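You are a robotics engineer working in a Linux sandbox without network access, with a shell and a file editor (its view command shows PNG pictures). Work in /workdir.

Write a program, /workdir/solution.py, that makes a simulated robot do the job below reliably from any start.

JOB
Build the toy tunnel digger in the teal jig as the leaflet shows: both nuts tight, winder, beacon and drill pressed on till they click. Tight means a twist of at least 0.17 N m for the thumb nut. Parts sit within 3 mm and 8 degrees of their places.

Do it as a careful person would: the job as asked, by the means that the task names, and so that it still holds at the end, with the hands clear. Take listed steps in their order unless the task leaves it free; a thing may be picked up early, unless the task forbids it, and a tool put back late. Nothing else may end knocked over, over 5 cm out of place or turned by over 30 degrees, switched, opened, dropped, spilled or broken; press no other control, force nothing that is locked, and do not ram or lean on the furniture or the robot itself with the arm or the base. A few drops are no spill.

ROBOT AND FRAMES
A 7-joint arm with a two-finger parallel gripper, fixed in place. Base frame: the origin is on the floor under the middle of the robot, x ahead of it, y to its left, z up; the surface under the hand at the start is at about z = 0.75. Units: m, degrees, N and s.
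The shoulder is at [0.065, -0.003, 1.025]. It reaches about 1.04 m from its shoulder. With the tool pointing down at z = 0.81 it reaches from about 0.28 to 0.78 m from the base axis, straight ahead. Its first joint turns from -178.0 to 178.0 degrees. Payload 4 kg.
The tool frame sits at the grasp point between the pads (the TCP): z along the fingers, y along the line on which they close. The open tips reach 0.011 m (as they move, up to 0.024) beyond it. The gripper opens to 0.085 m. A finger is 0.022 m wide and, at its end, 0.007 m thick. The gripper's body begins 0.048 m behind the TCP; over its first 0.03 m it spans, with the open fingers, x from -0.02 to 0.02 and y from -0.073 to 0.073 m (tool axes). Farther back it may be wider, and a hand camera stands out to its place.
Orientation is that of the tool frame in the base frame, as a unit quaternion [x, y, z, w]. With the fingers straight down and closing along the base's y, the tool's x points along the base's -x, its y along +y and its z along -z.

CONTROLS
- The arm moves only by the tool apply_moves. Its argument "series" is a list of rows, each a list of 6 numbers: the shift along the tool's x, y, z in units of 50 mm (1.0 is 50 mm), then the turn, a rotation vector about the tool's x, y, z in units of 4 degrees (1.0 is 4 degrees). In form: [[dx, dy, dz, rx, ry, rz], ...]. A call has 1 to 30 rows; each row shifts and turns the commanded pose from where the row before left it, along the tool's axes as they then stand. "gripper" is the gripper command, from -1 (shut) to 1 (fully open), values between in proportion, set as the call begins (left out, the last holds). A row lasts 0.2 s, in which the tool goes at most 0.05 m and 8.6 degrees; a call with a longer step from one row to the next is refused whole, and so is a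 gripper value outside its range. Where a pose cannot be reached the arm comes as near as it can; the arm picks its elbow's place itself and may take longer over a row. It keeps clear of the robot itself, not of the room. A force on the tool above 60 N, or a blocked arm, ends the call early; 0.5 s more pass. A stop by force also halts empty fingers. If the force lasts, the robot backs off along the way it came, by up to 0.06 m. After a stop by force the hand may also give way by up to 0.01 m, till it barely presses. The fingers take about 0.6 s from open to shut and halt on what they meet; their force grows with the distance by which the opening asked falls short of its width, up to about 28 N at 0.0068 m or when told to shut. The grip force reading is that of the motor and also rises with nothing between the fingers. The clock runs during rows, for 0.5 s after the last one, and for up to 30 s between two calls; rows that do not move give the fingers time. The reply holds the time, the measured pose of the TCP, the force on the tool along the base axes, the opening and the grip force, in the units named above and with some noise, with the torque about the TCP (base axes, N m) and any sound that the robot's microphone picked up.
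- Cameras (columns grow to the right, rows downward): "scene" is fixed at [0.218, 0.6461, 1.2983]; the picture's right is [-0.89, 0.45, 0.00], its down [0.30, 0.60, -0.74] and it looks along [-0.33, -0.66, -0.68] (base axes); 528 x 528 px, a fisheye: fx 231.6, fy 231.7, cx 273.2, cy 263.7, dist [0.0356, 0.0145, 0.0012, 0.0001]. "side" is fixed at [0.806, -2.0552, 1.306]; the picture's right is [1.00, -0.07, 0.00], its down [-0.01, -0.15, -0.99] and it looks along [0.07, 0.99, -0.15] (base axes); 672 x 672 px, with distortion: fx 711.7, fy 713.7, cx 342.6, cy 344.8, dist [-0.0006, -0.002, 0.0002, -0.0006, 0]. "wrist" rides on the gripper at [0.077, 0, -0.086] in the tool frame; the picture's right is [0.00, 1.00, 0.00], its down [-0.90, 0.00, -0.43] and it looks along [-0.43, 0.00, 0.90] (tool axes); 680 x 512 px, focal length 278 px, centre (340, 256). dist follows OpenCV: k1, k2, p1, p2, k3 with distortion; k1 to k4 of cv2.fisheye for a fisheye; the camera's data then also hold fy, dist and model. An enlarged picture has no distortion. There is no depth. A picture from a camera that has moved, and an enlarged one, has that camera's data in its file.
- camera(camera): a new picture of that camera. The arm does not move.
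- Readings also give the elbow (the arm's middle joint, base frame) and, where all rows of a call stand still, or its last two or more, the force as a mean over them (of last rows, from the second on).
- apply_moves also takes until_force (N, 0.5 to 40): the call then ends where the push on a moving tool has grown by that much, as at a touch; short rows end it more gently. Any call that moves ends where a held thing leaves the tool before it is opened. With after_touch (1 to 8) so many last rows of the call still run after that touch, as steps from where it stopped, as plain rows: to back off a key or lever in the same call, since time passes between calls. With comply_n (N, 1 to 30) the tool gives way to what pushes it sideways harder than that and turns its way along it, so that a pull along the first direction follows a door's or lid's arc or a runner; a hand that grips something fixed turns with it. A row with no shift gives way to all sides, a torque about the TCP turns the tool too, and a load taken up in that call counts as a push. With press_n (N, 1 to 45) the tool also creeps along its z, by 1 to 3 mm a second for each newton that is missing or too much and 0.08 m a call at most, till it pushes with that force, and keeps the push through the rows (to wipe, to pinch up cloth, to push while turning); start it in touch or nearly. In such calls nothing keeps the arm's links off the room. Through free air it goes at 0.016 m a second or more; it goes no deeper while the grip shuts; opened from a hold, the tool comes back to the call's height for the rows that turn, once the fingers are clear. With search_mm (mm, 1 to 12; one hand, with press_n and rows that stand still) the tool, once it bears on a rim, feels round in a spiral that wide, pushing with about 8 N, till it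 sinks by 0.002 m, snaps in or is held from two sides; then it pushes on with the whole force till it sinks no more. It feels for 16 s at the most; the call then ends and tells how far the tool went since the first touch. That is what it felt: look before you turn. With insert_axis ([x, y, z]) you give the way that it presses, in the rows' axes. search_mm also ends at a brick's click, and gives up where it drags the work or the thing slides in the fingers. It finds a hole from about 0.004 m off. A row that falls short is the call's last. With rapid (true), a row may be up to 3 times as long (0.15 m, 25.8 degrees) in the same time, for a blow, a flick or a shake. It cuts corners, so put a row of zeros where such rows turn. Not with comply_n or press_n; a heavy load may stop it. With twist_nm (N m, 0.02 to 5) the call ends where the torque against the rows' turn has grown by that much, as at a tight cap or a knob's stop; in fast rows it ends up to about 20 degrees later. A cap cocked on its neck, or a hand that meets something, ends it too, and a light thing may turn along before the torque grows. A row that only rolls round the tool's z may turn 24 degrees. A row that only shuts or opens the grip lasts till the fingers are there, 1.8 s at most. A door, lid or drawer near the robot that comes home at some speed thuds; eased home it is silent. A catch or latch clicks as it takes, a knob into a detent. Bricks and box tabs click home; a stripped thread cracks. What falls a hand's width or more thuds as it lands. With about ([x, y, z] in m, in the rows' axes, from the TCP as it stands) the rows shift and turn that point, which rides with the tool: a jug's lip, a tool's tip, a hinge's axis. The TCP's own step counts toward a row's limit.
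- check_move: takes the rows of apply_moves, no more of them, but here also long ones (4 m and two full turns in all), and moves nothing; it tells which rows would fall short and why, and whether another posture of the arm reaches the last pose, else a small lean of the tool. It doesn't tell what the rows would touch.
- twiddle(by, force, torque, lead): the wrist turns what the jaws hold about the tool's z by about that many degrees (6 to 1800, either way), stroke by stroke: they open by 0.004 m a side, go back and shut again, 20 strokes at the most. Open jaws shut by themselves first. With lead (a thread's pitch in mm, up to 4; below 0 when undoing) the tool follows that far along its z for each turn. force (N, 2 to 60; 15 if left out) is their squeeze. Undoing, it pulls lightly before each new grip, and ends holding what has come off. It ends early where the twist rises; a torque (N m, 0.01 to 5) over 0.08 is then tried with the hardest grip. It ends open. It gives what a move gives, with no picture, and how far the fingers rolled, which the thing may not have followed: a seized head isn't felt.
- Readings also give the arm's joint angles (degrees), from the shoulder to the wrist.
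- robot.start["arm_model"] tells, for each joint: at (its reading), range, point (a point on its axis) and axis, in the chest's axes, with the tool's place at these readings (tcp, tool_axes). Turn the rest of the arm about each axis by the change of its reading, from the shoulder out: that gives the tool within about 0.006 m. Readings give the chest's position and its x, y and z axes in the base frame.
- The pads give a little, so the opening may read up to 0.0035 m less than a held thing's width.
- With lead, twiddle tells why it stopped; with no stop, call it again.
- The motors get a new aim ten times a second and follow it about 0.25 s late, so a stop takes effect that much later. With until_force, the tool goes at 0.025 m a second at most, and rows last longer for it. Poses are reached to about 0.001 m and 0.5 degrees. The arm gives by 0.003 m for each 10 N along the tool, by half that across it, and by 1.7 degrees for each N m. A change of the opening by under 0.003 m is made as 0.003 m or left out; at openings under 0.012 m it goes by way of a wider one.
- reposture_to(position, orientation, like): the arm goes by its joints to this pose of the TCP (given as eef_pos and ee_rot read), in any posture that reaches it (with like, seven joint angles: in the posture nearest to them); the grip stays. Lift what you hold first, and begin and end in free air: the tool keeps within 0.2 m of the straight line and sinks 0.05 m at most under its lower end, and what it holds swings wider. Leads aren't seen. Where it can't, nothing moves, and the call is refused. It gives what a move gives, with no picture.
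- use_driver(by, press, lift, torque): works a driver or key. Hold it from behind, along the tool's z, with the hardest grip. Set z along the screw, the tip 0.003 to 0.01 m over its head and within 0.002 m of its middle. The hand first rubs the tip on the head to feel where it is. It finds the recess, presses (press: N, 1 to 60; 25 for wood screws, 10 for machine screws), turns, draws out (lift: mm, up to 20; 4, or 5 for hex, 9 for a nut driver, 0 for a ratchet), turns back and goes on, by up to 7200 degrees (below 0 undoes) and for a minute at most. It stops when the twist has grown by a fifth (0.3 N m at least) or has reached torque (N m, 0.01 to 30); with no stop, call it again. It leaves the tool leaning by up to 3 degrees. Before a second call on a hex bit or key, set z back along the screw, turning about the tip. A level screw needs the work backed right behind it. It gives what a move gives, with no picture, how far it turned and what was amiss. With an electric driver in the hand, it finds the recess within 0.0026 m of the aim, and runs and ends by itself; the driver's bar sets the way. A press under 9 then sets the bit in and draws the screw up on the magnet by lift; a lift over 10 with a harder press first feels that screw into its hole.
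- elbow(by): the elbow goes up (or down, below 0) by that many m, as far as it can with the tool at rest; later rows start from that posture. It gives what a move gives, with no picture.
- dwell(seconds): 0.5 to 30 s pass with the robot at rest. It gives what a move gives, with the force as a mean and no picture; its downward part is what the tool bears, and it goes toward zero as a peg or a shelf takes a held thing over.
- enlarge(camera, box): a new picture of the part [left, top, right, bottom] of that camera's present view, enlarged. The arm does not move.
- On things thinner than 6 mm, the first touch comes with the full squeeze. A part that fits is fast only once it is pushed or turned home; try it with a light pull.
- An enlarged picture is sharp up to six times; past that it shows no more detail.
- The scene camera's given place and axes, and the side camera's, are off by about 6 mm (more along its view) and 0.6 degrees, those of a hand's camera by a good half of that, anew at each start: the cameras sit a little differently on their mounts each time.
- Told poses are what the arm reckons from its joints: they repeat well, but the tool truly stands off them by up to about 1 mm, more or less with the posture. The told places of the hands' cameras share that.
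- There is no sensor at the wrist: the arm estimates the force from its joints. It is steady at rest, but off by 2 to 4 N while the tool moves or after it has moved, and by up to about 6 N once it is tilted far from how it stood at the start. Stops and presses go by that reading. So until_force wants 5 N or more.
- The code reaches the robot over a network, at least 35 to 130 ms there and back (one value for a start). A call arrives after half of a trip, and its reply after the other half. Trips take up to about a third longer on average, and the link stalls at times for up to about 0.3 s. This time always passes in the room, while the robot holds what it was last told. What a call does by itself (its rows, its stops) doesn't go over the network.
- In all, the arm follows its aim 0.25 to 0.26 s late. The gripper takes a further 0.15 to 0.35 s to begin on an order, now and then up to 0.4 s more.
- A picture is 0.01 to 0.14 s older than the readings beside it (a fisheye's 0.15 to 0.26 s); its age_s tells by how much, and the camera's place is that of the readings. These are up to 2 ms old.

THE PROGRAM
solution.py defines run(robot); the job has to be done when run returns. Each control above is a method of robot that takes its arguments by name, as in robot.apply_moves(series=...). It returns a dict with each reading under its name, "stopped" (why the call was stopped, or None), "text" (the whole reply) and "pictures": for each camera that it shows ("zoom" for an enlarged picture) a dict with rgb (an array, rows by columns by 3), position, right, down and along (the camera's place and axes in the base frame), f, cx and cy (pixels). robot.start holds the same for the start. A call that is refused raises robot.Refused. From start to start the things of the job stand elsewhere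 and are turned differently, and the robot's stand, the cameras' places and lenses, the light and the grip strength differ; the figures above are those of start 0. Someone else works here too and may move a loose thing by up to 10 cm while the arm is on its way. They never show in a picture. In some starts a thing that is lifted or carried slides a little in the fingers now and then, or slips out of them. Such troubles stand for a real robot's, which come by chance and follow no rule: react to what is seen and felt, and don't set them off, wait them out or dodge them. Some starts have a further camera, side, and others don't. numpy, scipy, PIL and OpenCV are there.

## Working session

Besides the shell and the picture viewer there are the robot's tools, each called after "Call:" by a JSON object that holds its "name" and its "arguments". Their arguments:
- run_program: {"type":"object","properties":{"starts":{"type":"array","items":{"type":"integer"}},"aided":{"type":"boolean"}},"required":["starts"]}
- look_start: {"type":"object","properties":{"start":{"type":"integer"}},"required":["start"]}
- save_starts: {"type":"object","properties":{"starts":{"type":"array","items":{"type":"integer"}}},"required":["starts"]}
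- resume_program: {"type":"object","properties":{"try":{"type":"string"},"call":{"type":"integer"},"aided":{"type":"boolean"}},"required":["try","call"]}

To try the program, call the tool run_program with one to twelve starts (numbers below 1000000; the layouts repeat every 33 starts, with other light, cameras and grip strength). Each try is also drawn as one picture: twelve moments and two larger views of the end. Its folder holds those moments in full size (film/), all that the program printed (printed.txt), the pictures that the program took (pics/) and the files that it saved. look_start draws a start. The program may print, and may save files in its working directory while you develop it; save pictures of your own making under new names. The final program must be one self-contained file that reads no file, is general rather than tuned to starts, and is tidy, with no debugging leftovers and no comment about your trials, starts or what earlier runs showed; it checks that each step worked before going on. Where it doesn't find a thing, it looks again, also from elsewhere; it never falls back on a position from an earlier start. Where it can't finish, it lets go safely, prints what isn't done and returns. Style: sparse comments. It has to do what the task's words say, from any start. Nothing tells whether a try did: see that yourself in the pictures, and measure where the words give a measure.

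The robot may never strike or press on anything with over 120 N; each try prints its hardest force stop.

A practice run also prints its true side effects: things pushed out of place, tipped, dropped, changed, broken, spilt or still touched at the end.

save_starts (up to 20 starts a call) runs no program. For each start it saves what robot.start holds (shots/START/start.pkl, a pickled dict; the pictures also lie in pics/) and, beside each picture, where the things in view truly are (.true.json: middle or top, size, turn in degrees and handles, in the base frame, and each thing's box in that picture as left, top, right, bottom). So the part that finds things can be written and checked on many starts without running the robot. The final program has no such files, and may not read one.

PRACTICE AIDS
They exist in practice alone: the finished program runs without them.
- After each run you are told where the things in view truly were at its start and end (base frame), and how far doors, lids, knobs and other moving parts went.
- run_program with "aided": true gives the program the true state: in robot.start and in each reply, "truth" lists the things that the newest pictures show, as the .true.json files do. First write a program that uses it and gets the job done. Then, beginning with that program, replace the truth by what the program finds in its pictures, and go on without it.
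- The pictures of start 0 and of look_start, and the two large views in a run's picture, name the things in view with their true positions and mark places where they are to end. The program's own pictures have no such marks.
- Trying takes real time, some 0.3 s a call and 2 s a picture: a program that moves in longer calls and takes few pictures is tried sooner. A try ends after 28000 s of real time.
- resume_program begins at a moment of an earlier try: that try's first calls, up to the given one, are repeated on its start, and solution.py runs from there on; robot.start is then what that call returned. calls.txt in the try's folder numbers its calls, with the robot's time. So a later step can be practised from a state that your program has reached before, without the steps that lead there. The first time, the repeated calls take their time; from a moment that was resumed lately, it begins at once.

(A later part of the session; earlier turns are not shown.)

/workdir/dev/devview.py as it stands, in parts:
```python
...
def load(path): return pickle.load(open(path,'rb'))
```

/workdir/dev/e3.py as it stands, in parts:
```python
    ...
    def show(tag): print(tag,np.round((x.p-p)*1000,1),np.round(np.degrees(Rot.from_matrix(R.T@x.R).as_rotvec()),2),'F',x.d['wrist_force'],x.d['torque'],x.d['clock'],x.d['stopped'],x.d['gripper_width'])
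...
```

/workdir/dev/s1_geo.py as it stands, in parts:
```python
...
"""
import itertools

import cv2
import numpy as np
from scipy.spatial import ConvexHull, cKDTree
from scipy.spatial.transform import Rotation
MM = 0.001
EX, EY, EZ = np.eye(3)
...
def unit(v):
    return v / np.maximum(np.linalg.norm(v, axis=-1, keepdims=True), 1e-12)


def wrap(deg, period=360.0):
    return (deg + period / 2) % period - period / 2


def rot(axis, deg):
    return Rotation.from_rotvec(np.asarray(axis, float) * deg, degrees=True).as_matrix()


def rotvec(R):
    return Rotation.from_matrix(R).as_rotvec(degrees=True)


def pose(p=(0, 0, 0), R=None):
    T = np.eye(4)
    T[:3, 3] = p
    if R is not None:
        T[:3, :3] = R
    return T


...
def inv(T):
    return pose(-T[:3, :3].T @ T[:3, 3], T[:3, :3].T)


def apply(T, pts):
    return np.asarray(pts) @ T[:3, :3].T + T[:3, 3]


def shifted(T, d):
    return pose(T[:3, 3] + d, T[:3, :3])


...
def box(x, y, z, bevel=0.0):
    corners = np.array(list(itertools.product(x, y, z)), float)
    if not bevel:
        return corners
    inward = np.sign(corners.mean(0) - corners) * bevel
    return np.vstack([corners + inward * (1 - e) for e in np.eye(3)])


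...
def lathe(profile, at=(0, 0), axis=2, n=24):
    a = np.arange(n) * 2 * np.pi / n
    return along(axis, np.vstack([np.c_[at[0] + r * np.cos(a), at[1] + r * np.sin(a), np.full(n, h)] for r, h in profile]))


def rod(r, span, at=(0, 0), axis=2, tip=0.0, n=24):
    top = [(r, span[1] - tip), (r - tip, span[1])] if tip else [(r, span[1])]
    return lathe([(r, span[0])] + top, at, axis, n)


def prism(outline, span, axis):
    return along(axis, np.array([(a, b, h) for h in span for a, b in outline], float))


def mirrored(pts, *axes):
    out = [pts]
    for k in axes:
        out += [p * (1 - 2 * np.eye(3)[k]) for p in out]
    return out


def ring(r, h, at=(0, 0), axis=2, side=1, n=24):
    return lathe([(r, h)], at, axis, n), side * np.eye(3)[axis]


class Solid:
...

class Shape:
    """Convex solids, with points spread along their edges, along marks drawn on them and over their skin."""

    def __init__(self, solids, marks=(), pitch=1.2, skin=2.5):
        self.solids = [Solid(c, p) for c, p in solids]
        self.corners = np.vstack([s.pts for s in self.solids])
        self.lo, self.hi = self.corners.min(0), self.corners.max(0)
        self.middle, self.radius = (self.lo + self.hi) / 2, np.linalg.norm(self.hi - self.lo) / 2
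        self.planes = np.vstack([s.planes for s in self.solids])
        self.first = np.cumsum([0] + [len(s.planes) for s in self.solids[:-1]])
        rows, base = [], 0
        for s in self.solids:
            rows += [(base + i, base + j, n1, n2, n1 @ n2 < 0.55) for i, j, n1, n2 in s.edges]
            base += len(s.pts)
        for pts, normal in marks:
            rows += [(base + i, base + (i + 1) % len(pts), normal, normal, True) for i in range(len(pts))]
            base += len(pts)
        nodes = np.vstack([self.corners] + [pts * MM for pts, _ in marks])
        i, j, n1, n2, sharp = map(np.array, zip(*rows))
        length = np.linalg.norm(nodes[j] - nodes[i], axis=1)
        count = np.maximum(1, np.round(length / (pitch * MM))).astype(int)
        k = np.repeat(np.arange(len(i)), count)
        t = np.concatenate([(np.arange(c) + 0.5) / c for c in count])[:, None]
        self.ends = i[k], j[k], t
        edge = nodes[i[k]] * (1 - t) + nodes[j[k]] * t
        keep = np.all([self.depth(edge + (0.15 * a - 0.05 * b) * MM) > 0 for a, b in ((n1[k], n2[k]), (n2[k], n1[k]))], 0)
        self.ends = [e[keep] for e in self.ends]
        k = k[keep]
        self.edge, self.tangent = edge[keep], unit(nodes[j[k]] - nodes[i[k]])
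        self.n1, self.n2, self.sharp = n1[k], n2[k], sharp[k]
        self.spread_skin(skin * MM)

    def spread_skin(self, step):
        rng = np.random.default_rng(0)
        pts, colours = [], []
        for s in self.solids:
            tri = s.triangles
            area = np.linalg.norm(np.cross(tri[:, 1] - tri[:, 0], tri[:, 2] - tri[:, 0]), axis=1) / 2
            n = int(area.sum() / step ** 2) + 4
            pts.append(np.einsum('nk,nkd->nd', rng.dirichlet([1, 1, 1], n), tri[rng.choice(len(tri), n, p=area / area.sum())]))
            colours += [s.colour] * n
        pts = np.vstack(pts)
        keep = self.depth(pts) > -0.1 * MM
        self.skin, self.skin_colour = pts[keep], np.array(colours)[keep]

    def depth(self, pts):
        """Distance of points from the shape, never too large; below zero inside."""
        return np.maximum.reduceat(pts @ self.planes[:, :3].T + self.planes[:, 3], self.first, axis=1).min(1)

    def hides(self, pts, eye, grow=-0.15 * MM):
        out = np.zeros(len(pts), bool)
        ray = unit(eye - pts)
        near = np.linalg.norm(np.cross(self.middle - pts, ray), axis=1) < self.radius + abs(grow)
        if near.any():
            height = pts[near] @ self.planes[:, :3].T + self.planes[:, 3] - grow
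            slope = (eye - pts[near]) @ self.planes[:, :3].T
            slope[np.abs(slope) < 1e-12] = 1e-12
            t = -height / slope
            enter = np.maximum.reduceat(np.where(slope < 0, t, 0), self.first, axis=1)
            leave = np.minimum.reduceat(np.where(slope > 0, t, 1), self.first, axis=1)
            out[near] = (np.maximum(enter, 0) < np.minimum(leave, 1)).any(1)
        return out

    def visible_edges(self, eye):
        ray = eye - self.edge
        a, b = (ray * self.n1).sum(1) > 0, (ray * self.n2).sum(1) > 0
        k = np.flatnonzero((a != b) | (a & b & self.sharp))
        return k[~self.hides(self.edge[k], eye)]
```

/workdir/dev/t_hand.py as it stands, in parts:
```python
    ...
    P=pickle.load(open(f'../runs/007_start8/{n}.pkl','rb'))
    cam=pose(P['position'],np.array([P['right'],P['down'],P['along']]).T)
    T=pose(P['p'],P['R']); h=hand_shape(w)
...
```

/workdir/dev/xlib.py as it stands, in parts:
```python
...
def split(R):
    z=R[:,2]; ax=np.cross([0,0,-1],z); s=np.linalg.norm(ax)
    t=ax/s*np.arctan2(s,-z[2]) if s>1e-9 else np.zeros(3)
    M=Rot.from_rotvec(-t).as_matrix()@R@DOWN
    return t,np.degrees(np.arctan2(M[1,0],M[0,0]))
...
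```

View /workdir/pics/m.png

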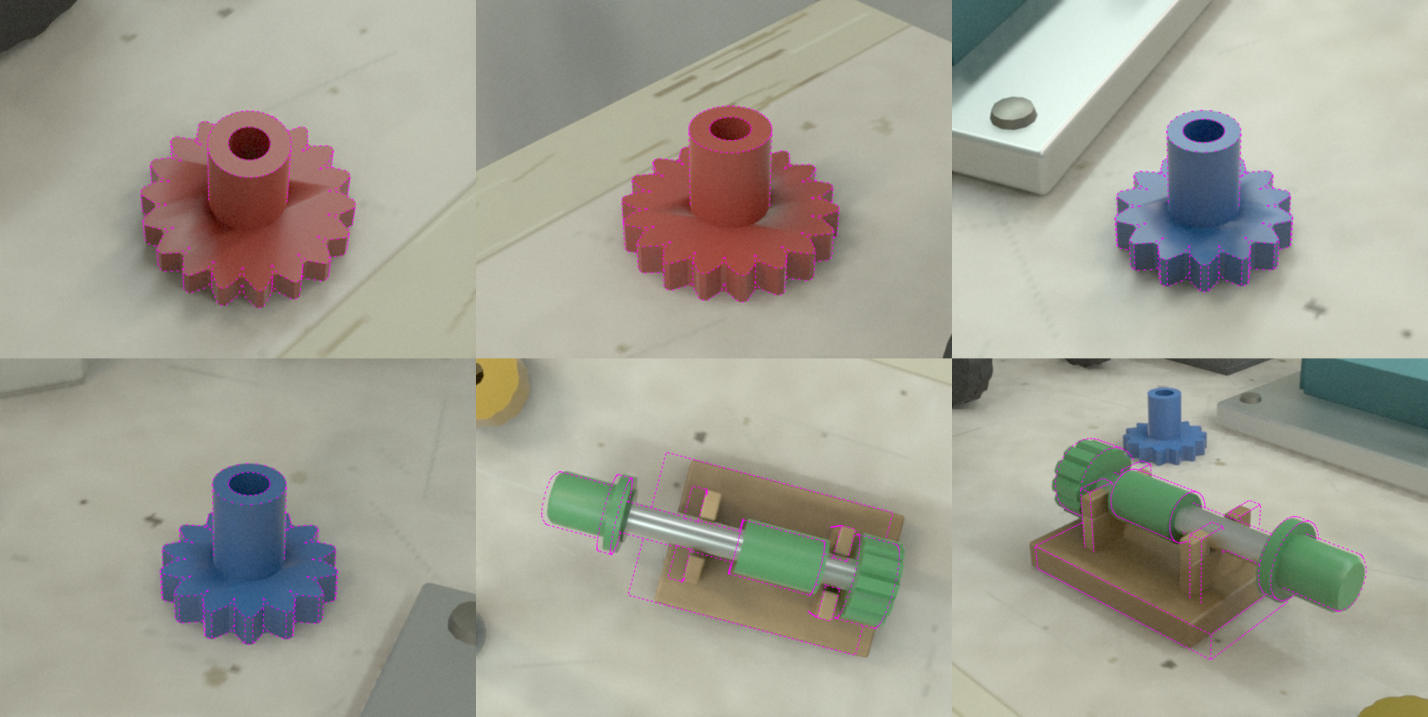

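View /workdir/pics/m2.png

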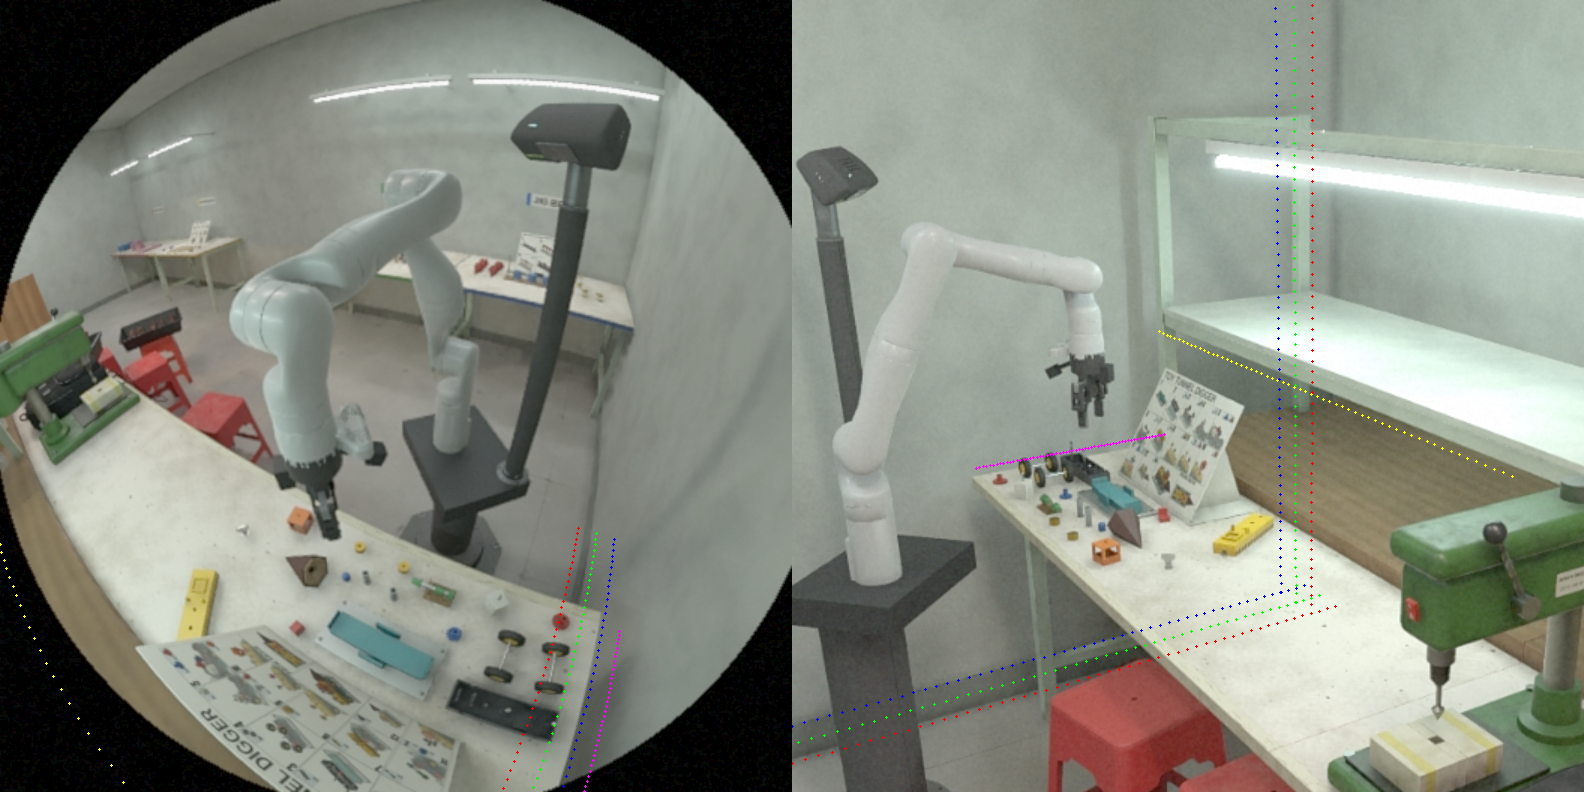

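```bash
cd /workdir/dev && cp s1_geo.py old_s1.py && cp s2_models.py old_s2.py && cp s3_vision.py old_s3.py && cp dv.py old_dv.py && python - <<'EOF'
s=open('s1_geo.py').read()
a=s.index('class Shape:')
s=s[:a]+'''class Shape:
    """Convex solids, with points spread along their edges, along marks drawn on them and over their skin."""

    def __init__(self, solids, marks=(), pitch=1.2, skin=2.5):
        self.solids = [Solid(c, p) for c, p in solids]
        self.corners = np.vstack([s.pts for s in self.solids])
        self.lo, self.hi = self.corners.min(0), self.corners.max(0)
        self.middle, self.radius = (self.lo + self.hi) / 2, np.linalg.norm(self.hi - self.lo) / 2
        self.planes = np.vstack([s.planes for s in self.solids])
        self.first = np.cumsum([0] + [len(s.planes) for s in self.solids[:-1]])
        self.spread_edges(marks, pitch * MM)
        self.spread_skin(skin * MM)
        pts = np.vstack([self.corners, self.edge])
        self.probes = pts[np.unique(np.round(pts / (1.6 * pitch * MM)), axis=0, return_index=True)[1]]

    def spread_edges(self, marks, step):
        rows = [(s.pts[i], s.pts[j], n1, n2, n1 @ n2 < 0.55) for s in self.solids for i, j, n1, n2 in s.edges]
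        rows += [(a * MM, b * MM, n, n, True) for pts, n in marks for a, b in zip(pts, np.roll(pts, 1, 0))]
        a, b, n1, n2, sharp = map(np.array, zip(*rows))
        count = np.maximum(1, np.round(np.linalg.norm(b - a, axis=1) / step)).astype(int)
        k = np.repeat(np.arange(len(a)), count)
        edge = a[k] + (b - a)[k] * np.concatenate([(np.arange(c) + 0.5) / c for c in count])[:, None]
        keep = np.all([self.depth(edge + (0.15 * p[k] - 0.05 * q[k]) * MM) > 0 for p, q in ((n1, n2), (n2, n1))], 0)
        k = k[keep]
        self.edge, self.tangent, self.n1, self.n2, self.sharp = edge[keep], unit(b - a)[k], n1[k], n2[k], sharp[k]

    def spread_skin(self, step):
        rng = np.random.default_rng(0)
        pts, colours = [], []
        for s in self.solids:
            tri = s.triangles
            area = np.linalg.norm(np.cross(tri[:, 1] - tri[:, 0], tri[:, 2] - tri[:, 0]), axis=1) / 2
            n = int(area.sum() / step ** 2) + 4
            pts.append(np.einsum('nk,nkd->nd', rng.dirichlet([1, 1, 1], n), tri[rng.choice(len(tri), n, p=area / area.sum())]))
            colours += [s.colour] * n
        pts = np.vstack(pts)
        keep = rng.permutation(np.flatnonzero(self.depth(pts) > -0.1 * MM))
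        self.skin, self.skin_colour = pts[keep], np.array(colours)[keep]

    def depth(self, pts):
        """Distance of points from the shape, never too large; below zero inside."""
        return np.maximum.reduceat(pts @ self.planes[:, :3].T + self.planes[:, 3], self.first, axis=1).min(1)

    def bounds(self, T):
        middle, half = apply(T, self.middle), np.abs(T[:3, :3]) @ (self.hi - self.middle)
        return middle - half, middle + half

    def hides(self, pts, eye, grow=-0.15 * MM):
        out = np.zeros(len(pts), bool)
        near = np.linalg.norm(np.cross(self.middle - pts, unit(eye - pts)), axis=1) < self.radius + abs(grow)
        if near.any():
            height = pts[near] @ self.planes[:, :3].T + self.planes[:, 3] - grow
            slope = (eye - pts[near]) @ self.planes[:, :3].T
            slope[np.abs(slope) < 1e-12] = 1e-12
            t = -height / slope
            enter = np.maximum.reduceat(np.where(slope < 0, t, 0), self.first, axis=1)
            leave = np.minimum.reduceat(np.where(slope > 0, t, 1), self.first, axis=1)
            out[near] = (np.maximum(enter, 0) < np.minimum(leave, 1)).any(1)
        return out

    def facing_edges(self, eye):
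        ray = eye - self.edge
        a, b = (ray * self.n1).sum(1) > 0, (ray * self.n2).sum(1) > 0
        return np.flatnonzero((a != b) | (a & b & self.sharp))


def clearance(shape, T, obstacles, most=0.02):
    """The least distance of a shape from (shape, pose) pairs, up to most."""
    lo, hi = shape.bounds(T)
    for other, place in obstacles:
        a, b = other.bounds(place)
        if (a - hi).max() < most and (lo - b).max() < most:
            between = inv(T) @ place
            for solid, pts in ((shape, apply(between, other.probes)), (other, apply(inv(between), shape.probes))):
                pts = pts[((pts > solid.lo - most) & (pts < solid.hi + most)).all(1)]
                if len(pts):
                    most = min(most, solid.depth(pts).min())
            if most < 0:
                break
    return most
'''
open('s1_geo.py','w').write(s)
EOF
cat > s2_models.py <<'EOF'


# ---------------------------------------------------------------- the hand, the jig and the parts

def finger_reach(width):
    return (np.sqrt(57.15 ** 2 - (width / MM / 2 - 5.5) ** 2) - 32.9) * MM


@functools.cache
def hand_at(mm):
    y, z = mm / 2, finger_reach(mm * MM) / MM
    finger = [box((-11, 11), (y, y + 7), (z - 38, z)),
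              prism([(y + 7, z - 3), (y + 11, z - 8), (y + 15, z - 36), (y + 7, z - 36)], (-8, 8), 0),
              prism([(y + 5, z - 36), (y + 16, z - 36), (y + 33, z - 50), (y + 33, z - 62), (y / 3 + 46, -102), (20, -102)],
                    (-14, 14), 0),
              prism([(y + 4, z - 42), (y + 10, z - 38), (y + 19, z - 44), (20, -86), (6, -86)], (-19.5, 19.5), 0)]
    body = [box((-20, 20), (-37, 37), (-80, -52)), rod(44, (-350, -76), n=12), box((-58, 0), (-18, 18), (-120, -76)),
            box((30, 102), (-16, 16), (-130, -94)), box((30, 76), (-47, 47), (-168, -130))]
    return Shape(paint('black', *mirrored(finger, 1), *body), pitch=3, skin=30)


def hand_shape(width):
    return hand_at(int(round(width / MM)))


def jig_shape():
    ends = prism([(10, 96), (36.9, 96), (40.2, 98.5), (40.2, 100), (10, 100)], (-19.9, 19.9), 1)
    sides = prism([(28.9, 10), (28.9, 33.7), (30.9, 37.2), (35.9, 37.2), (35.9, 10)], (-24.8, 24.8), 0)
    return Shape(paint('steel', box((-114.4, 114.4), (-54.2, 54.2), (0, 10)))
                 + paint('teal', box((-94.8, 94.8), (-23.9, 23.9), (10, 28.1)), *mirrored([ends], 0), *mirrored([sides], 1)))


def leaflet_shape():
    return Shape(paint('white', prism([(0, 0), (150, 260), (152, 259), (2, 0)], (-210, 210), 0),
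                       prism([(4, 0), (130, 218), (130, 0)], (-205, 205), 0)), pitch=5, skin=20)


def chassis_shape():
    walls = [prism([(10.4, a), (29.5 - 1.3 * p, a), (29.5, a + p), (29.5, b - q), (29.5 - 1.3 * q, b), (10.4, b)], (25.1, 28), 1)
             for a, b, p, q in ((-95, -69.8, 0, 1.9), (-62.2, 62.2, 1.9, 1.9), (69.8, 95, 1.9, 0))]
    walls += [box((-95, 95), (25.1, 28), (3, 10.4)), box((-52, -28), (16.8, 19.2), (3, 10.5))]
    body = [box((-95, 95), (-28, 28), (0, 3)), *mirrored([box((92.1, 95), (-25.1, 25.1), (3, 29.5))], 0)]
    body += [box(x, (-12, 12), (3, 10.5)) for x in ((-61.2, -58.8), (-21.2, -18.8))]
    for x in ((56.1, 59.1), (82.1, 85.1)):
        body.append(box(x, (-12, 12), (3, 33.6)))
        walls.append(prism([(4.5, 33.6), (4.5, 38.6), (6.5, 41.6), (12, 41.6), (12, 33.6)], x, 0))
    studs = ((-82, 69), (0, 69), (33, 35.8))
    return Shape(paint('black', *body, *mirrored(walls, 1), *[rod(5.5, (3, 19.6), (x, 0), n=16) for x, _ in studs])
                 + paint('steel', *[rod(3, (19.6, top), (x, 0), tip=1.3, n=16) for x, top in studs]))


def axle_shape():
    wheel = lathe([(25.8, 31.1), (26.9, 32.6), (26.9, 42), (25.8, 43.5)], axis=1, n=32)
    return Shape(paint('black', *mirrored([wheel], 1)) + paint('steel', rod(3, (-31.1, 31.1), axis=1, n=16)))


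def motor_shape():
    return Shape(paint('white', box((-18, 18), (-16, 16), (0, 44.7), 1.5)) + paint('steel', rod(2.5, (44.7, 65), tip=1, n=16)),
                 [ring(10.6, 16 * side, (24.3, 0), 1, side) for side in (-1, 1)])


def gear_shape(colour, teeth, r, hub):
    half = [(r - 2.8, -2.4), (r, -0.6), (r, 0.6), (r - 2.8, 2.4)]
    pair = prism(half + [(-a, b) for a, b in half], (0, 6), 2)
    return Shape(paint(colour, *[pair @ rot(EZ, 360 * k / teeth) for k in range(teeth // 2)], rod(hub, (6, 22))), [ring(3.5, 22)])


def shaft_shape():
    return Shape(paint('green', rod(11, (-44, -34), axis=0), rod(7, (-26, -5), axis=0), rod(10, (25, 28.5), axis=0),
                       rod(7, (28.5, 44), axis=0, tip=1.2)) + paint('steel', rod(4, (-34, 25), axis=0, n=16)))


def rest_shape():
    posts = [box(x, y, z) for x in ((-32.4, -28.8), (3, 6.6)) for y, z in (((0, 12), (7.5, 18)), ((4.3, 12), (18, 26.5)))]
    return Shape(paint('wood', box((-45, 14), (-20, 20), (0, 7.5)), *mirrored(posts, 1)))


def shell_shape():
    side = [box((-95, 95), (6.4, 28), (0, 12)), box((42.8, 69.2), (13.2, 17.6), (25.4, 31.2)),
            rod(4, (25.4, 40), (19, 18.5), tip=1.2)]
    return Shape(paint('yellow', box((-95, 95), (-28, 28), (12, 25.4)), box((-95, -92), (-6.4, 6.4), (0, 12)), *mirrored(side, 1),
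                       *[box(x, (-17.6, 17.6), (25.4, 31.2)) for x in ((38.4, 42.8), (69.2, 73.6))]),
                 [ring(r, 25.4, (x, 0)) for x, r in ((-82, 3.8), (-40, 4.55), (0, 3.8))])


def winder_shape():
    half = [(15.7, 5), (22.8, 14.9), (30.2, 14.9), (32.5, 12.2)]
    wing = prism(half + [(a, -b) for a, b in half], (-2.4, 2.4), 1)
    return Shape(paint('steel', rod(9, (0, 3.5)), rod(7, (3.5, 15.7)), wing))


def seat_shape():
    return Shape(paint('red', box((-12, 12), (-12, 12), (0, 14.2), 0.9), box((-12, -6), (-12, 12), (13.2, 30.2), 0.9)))


def cab_shape():
    side = [box((19.3, 22), (-22, 19.3), (0, 15.8)), box((16.3, 22), (16.3, 22), (15.8, 37.1))]
    return Shape(paint('orange', box((-22, 22), (-22, 22), (37.1, 41.7), 0.5), rod(3, (41.7, 48), tip=1, n=16),
                       *[p @ rot(EZ, 90 * k) for p in side for k in range(4)]))


def pipe_shape():
    return Shape(paint('grey', rod(8.5, (0, 3)), rod(7, (3, 46))), [ring(4.55, 46)])


def nut_shape():
    return Shape(paint('yellow', rod(12.4, (0, 14))), [ring(3.25, 14)])


def beacon_shape():
    return Shape(paint('blue', lathe([(9, 0), (9, 14), (7, 18), (3, 20)])))


def drill_shape():
    return Shape(paint('brown', lathe([(40.5, 0), (2.5, 97.7)], axis=0, n=6)))
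EOF
python - <<'EOF'
s=open('/workdir/dev/s1_geo.py').read()
s=s.replace("import itertools\n","import functools\nimport itertools\n").replace("ConvexHull, cKDTree","ConvexHull")
s=s.replace('''def mirrored(pts, *axes):
    out = [pts]
    for k in axes:
        out += [p * (1 - 2 * np.eye(3)[k]) for p in out]
    return out
''','''def mirrored(solids, axis):
    return solids + [pts * (1 - 2 * np.eye(3)[axis]) for pts in solids]


def paint(colour, *solids):
    return [(colour, pts) for pts in solids]
''')
open('/workdir/dev/s1_geo.py','w').write(s)
EOF
cat > s3_vision.py <<'EOF'


# ---------------------------------------------------------------- pictures

TOLD_MOUNT = pose((0.0769, 0, -0.0865), np.array([[0, -0.90277, -0.43013], [1, 0, 0], [0, -0.43013, 0.90277]]))
# hue, its tolerance, least saturation
HUES = {'teal': (183, 22, 0.22), 'blue': (218, 22, 0.3), 'green': (128, 30, 0.3), 'yellow': (47, 13, 0.5),
        'orange': (22, 13, 0.5), 'red': (3, 14, 0.35), 'brown': (10, 40, 0.12), 'wood': (35, 15, 0.3)}


def nudge(T, d, about):
    """T shifted by d[:3] and turned by d[3:] (radians) about a point."""
    R = Rotation.from_rotvec(d[3:]).as_matrix()
    return pose(about + R @ (T[:3, 3] - about) + d[:3], R @ T[:3, :3])


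def some(k, most):
    return k[np.linspace(0, len(k) - 1, min(most, len(k))).astype(int)]


def ramp(x, a, b):
    return np.clip((x - a) / (b - a), 0, 1)


class View:
    """A wrist camera picture with the tool's pose; the lens sits at eye.mount in the tool frame."""

    def __init__(self, picture, eye, width):
        axes = np.array([picture['right'], picture['down'], picture['along']], float).T
        self.tool = pose(picture['position'], Rotation.from_matrix(axes).as_matrix()) @ inv(TOLD_MOUNT)
        self.eye, self.width = eye, width
        self.f, self.centre = picture['f'], np.array([picture['cx'], picture['cy']]) - 0.5
        self.rgb = np.asarray(picture['rgb'], np.float32)
        self.size = np.array(self.rgb.shape[1::-1])
        self.cache = {}

    @property
    def cam(self):
        return self.tool @ self.eye.mount

    def project(self, pts):
        q = apply(inv(self.cam), pts)
        return self.centre + self.f * q[..., :2] / np.maximum(q[..., 2:], 1e-3)

    def inside(self, px, border=3):
        return ((px >= border) & (px <= self.size - 1 - border)).all(-1)

    def scale(self, point):
        """Pixels per metre at a point."""
        return self.f / max(apply(inv(self.cam), point)[2], 0.03)

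    def on_level(self, px, z):
        ray = np.concatenate([(px - self.centre) / self.f, np.ones_like(px[..., :1])], -1) @ self.cam[:3, :3].T
        return self.cam[:3, 3] + ray * (z - self.cam[2, 3]) / np.minimum(ray[..., 2:], -1e-3)

    def sample(self, image, px):
        at = np.rint(px).astype(int)
        return image[np.clip(at[..., 1], 0, self.size[1] - 1), np.clip(at[..., 0], 0, self.size[0] - 1)] * self.inside(px, 0)

    def kept(self, key, make):
        if key not in self.cache:
            self.cache[key] = make()
        return self.cache[key]

    def smooth(self, sigma):
        return self.kept(sigma, lambda: cv2.GaussianBlur(self.rgb, (0, 0), sigma))

    def grain(self):
        return self.kept('grain', lambda: np.median(np.abs(self.rgb - self.smooth(1.0))[::3, ::3]) + 0.25)

    def colour(self, name):
        """How well each pixel suits a colour, from 0 to 1."""
        def make():
            h, s, v = cv2.split(cv2.cvtColor(self.smooth(1.4) / self.eye.white, cv2.COLOR_RGB2HSV))
            v = v / np.percentile(v[::8, ::8], 85)
            if name in HUES:
                hue, wide, least = HUES[name]
                fit = ramp(np.abs(wrap(h - hue)), wide * 1.3, wide * 0.8) * ramp(s, least * 0.7, least * 1.1) * ramp(v, 0.03, 0.08)
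                return fit * ramp(v, 0.75, 0.6) * ramp(s, 0.7, 0.55) if name == 'brown' else fit
            low, high = {'black': (-1, 0.45), 'grey': (0.15, 0.9), 'white': (0.35, 9), 'steel': (0.05, 9)}[name]
            return ramp(s * v, 0.3, 0.15) * ramp(v, low, low + 0.1) * ramp(v, high + 0.1, high - 0.1)
        return self.kept(name, make)

    def directions(self, blur):
        """Edge directions as complex numbers of twice their angle, of length near 1 on any clear edge."""
        blur = 2.0 ** (np.round(2 * np.log2(max(blur, 0.7))) / 2)

        def make():
            sigma = max(1.0, blur * 0.7)
            img = self.smooth(sigma)
            gx, gy = cv2.Sobel(img, -1, 1, 0, scale=0.125), cv2.Sobel(img, -1, 0, 1, scale=0.125)
            xx, yy, xy, light = [cv2.transform(g, np.ones((1, 3))) for g in (gx * gx, gy * gy, gx * gy, img)]
            floor = (1.2 * self.grain() / sigma ** 2 + (0.5 + 0.012 * light) / sigma) ** 2
            field = cv2.GaussianBlur(np.dstack([xx - yy, 2 * xy]) / (xx + yy + floor)[..., None], (0, 0), blur * 0.5)
            return field[..., 0] + 1j * field[..., 1]
        return self.kept(('directions', blur), make)

    def showing(self, shape, T, local, others):
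        """Which of the shape's own points lie in the picture with nothing in front of them."""
        pts, lens = apply(T, local), self.cam[:3, 3]
        k = np.flatnonzero(self.inside(self.project(pts)))
        for solid, place, grow in [(shape, T, -0.15), (hand_shape(self.width), self.tool, 0.5), *[(*o, 0.3) for o in others]]:
            back = inv(place)
            k = k[~solid.hides(apply(back, pts[k]), apply(back, lens), grow * MM)]
        return k

    def edges(self, shape, T, others=(), most=600):
        """Points on the shape's edges that should show, with their places and normals in the picture."""
        k = shape.facing_edges(apply(inv(T), self.cam[:3, 3]))
        k = some(k[self.inside(self.project(apply(T, shape.edge[k])))], most)
        k = k[self.showing(shape, T, shape.edge[k], others)]
        pts = apply(T, shape.edge[k])
        px = self.project(pts)
        run = unit(self.project(pts + 1e-4 * shape.tangent[k] @ T[:3, :3].T) - px)
        return pts, px, np.c_[-run[:, 1], run[:, 0]]

    def offsets(self, px, normal, reach):
        """How far along each normal the clearest nearby edge lies, in pixels, and how clear it is (0 to 1)."""
        step = max(1.0, reach / 8)
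        s = np.arange(-int(reach / step) - 2, int(reach / step) + 3) * step
        img = self.smooth(0.7 * 2.0 ** np.round(np.log2(step)))
        run = np.c_[normal[:, 1], -normal[:, 0]]
        lines = [(px + run * t * step)[:, None] + normal[:, None] * s[:, None] for t in (-2, -1, 0, 1, 2)]
        strip = np.mean([cv2.remap(img, line.astype(np.float32), None, cv2.INTER_LINEAR, borderMode=cv2.BORDER_REPLICATE)
                         for line in lines], 0)
        rise = np.linalg.norm(strip[:, 2:] - strip[:, :-2], axis=2) / 2
        floor = 1.5 * self.grain() / step + 0.5 + 0.015 * strip[:, 2:-2].mean(2)
        mid = rise[:, 1:-1]
        clear = mid ** 2 / (mid ** 2 + floor ** 2) * (mid >= rise[:, 2:]) * (mid >= rise[:, :-2])
        i = np.argmax(clear * mid ** 0.3 * np.exp(-(s[2:-2] / reach) ** 2), axis=1)
        rows = np.arange(len(px))
        a, b, c = rise[rows, i], rise[rows, i + 1], rise[rows, i + 2]
        return s[i + 2] + step * np.clip((a - c) / (2 * np.minimum(a - 2 * b + c, -1e-6)), -0.5, 0.5), clear[rows, i]

    def measure(self, shape, T, reach, others=()):
        """Edge points, the direction in which each is measured, its miss in metres and its weight."""
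        pts, px, normal = self.edges(shape, T, others)
        if len(pts) < 3:
            return pts[:0], pts[:0], np.zeros(0), np.zeros(0)
        scale = self.scale(pts.mean(0))
        reach = max(reach * scale, 2.0)
        miss, clear = self.offsets(px, normal, reach)
        q = apply(inv(self.cam), pts)
        way = np.c_[normal, -(normal * q[:, :2]).sum(1) / q[:, 2]] @ self.cam[:3, :3].T
        trust = min(1, 200 / len(pts)) / 6 / max(0.12 * MM, reach / scale / 5) ** 2
        return pts, way, miss * q[:, 2] / self.f, trust * clear * np.clip(1 - (miss / reach) ** 2, 0, 1) ** 2

    def scan(self, shape, T, shifts, blur, others=(), most=200):
        """How well edges and colours agree with the shape under each shift, and how many edge points show."""
        pts, px, normal = self.edges(shape, T, others, most)
        skin = self.showing(shape, T, shape.skin[:most], others)
        if len(pts) < 8 or len(skin) < 2:
            return np.zeros(len(shifts)), 0
        middle = pts.mean(0)
        moved = (self.project(middle + shifts) - self.project(middle))[:, None]
        field = self.sample(self.directions(blur * self.scale(middle)), px + moved)
        edges = (field * (normal[:, 0] - 1j * normal[:, 1]) ** 2).real.mean(1)
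        spots, names = self.project(apply(T, shape.skin[skin])), shape.skin_colour[skin]
        colours = sum(self.sample(self.colour(name), spots[names == name] + moved).sum(1) for name in set(names)) / len(skin)
        return np.maximum(edges, 0) * (0.15 + 0.85 * colours), len(pts)


def fit(views, shape, T, slack, others=(), axes=np.eye(3), reaches=(2.5, 1.5, 1, 0.6, 0.4), about=None, prior=None):
    """The pose at which the shape's edges lie best on the pictures'; slack (mm, degrees, along axes) ties it to the prior."""
    prior = T if prior is None else prior
    about = apply(prior, shape.middle) if about is None else about
    pivot = apply(inv(prior), about)
    spread = np.kron(np.eye(2), axes) * np.r_[np.array(slack[:3]) * MM, np.radians(slack[3:])].clip(1e-6)
    tie = np.linalg.inv(spread @ spread.T)
    for reach in reaches:
        centre = apply(T, pivot)
        H, b = tie.copy(), -tie @ np.r_[centre - about, np.radians(rotvec(T[:3, :3] @ prior[:3, :3].T))]
        for view in views:
            pts, way, miss, weight = view.measure(shape, T, reach * MM, others)
            J = np.c_[way, np.cross(pts - centre, way)]
            H += J.T @ (J * weight[:, None])
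            b += J.T @ (weight * miss)
        T = nudge(T, np.linalg.solve(H, b), centre)
    return T


def agreement(views, shape, T, others=()):
    """How well the pictures show the shape at this pose (0 to 1), and on how many edge points that rests."""
    scores, counts = zip(*[view.scan(shape, T, np.zeros((1, 3)), 0.3 * MM, others, 500) for view in views])
    return float(np.ravel(scores) @ counts) / max(sum(counts), 1), max(counts)


def grid(half, step, axes=(EX, EY)):
    ticks = np.arange(-round(half / step), round(half / step) + 1) * step
    return np.array(list(itertools.product(ticks, repeat=len(axes)))) @ np.array(axes)


def best_of(views, shape, poses, shifts, blur, others=(), keep=1):
    """The best few of the poses, each under its best shift."""
    found = []
    for T in poses:
        scores, counts = zip(*[view.scan(shape, T, shifts, blur, others) for view in views])
        total = np.array(counts) @ np.array(scores) / (sum(counts) + 15)
        found.append((total.max(), shifted(T, shifts[total.argmax()])))
    return sorted(found, key=lambda f: -f[0])[:keep]


def turned(shape, T, angles, axis=EZ):
    return [nudge(T, np.r_[0, 0, 0, np.radians(a) * axis], apply(T, shape.middle)) for a in angles]
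EOF
```

```text
(no output)
```

```bash
cd /workdir && python - <<'EOF'
import pickle,numpy as np
d=pickle.load(open('shots/8/start.pkl','rb')); print(d.keys()); print(d['arm_model']); print(d['pictures']['wrist'].keys(), d['pictures']['wrist'].get('age_s'))
A=[]
for s in range(36):
    d=pickle.load(open(f'shots/{s}/start.pkl','rb')); A.append(list(d['chest position'])+list(d['eef_pos'])+[d['joint angles'][6],d['pictures']['wrist']['f']])
A=np.array(A); print(A.min(0),A.max(0)); print(np.hypot(A[:,3]-.06,A[:,4]).round(2)); print(A[:,6])
EOF
```

```text
dict_keys(['stopped', 'text', 'clock', 'eef_pos', 'ee_rot', 'wrist_force', 'torque', 'gripper_width', 'grasp_force', 'joint angles', 'elbow', 'chest position', 'chest axes', 'pictures', 'arm_model'])
{'at': [41.23, 25.3, -1.13, 79.24, 0.48, 75.39, 137.66], 'range': [[-175.0, 175.0], [-126.0, 126.0], [-175.0, 175.0], [2.0, 145.0], [-175.0, 175.0], [-117.0, 117.0], [-175.0, 175.0]], 'point': [[0.06, 0.0, -0.1284], [0.0635, -0.004, 0.0], [0.1354, 0.0504, 0.1902], [0.1987, 0.1144, 0.3805], [0.3434, 0.2551, 0.3282], [0.4191, 0.3243, 0.3016], [0.4191, 0.3246, 0.1342]], 'axis': [[0.0, 0.0, 1.0], [-0.6591, 0.752, 0.0], [-0.3214, -0.2817, -0.9041], [-0.6723, 0.7402, 0.0084], [-0.7151, -0.6524, 0.251], [-0.6739, 0.7388, 0.0003], [-0.0008, -0.0011, 1.0]], 'slides': [False, False, False, False, False, False, False], 'tcp': [0.4192, 0.3248, -0.0079], 'tool_axes': [[-1.0, -0.0006, -0.0008], [-0.0006, 1.0, 0.0011], [0.0008, 0.0011, -1.0]]}
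dict_keys(['position', 'right', 'down', 'along', 'f', 'cx', 'cy', 'age_s', 'rgb']) 0.046
[-2.0000e-04 -2.0000e-04  1.0246e+00 -4.0100e-02 -4.3360e-01  1.0000e+00
 -1.5870e+02  2.7770e+02] [1.0000e-04 2.0000e-04 1.0249e+00 5.3680e-01 4.5840e-01 1.1095e+00
 1.5000e+02 2.7770e+02]
[0.45 0.39 0.4  0.48 0.44 0.48 0.41 0.41 0.48 0.41 0.43 0.48 0.44 0.43
 0.43 0.4  0.49 0.45 0.39 0.49 0.46 0.44 0.34 0.47 0.43 0.42 0.48 0.4
 0.46 0.44 0.36 0.42 0.39 0.44 0.37 0.42]
[ 118.9  130.4  136.4  129.3  150.   137.5  138.2  105.2  137.7  140.
  120.9 -153.8  103.9  120.   126.2  141.7  140.8   92.1  127.   140.4
 -138.   135.5  117.9   73.7  104.7  131.8  143.5 -158.7   87.4 -101.5
   99.1  127.5   73.6  141.7  135.7  140.1]
```

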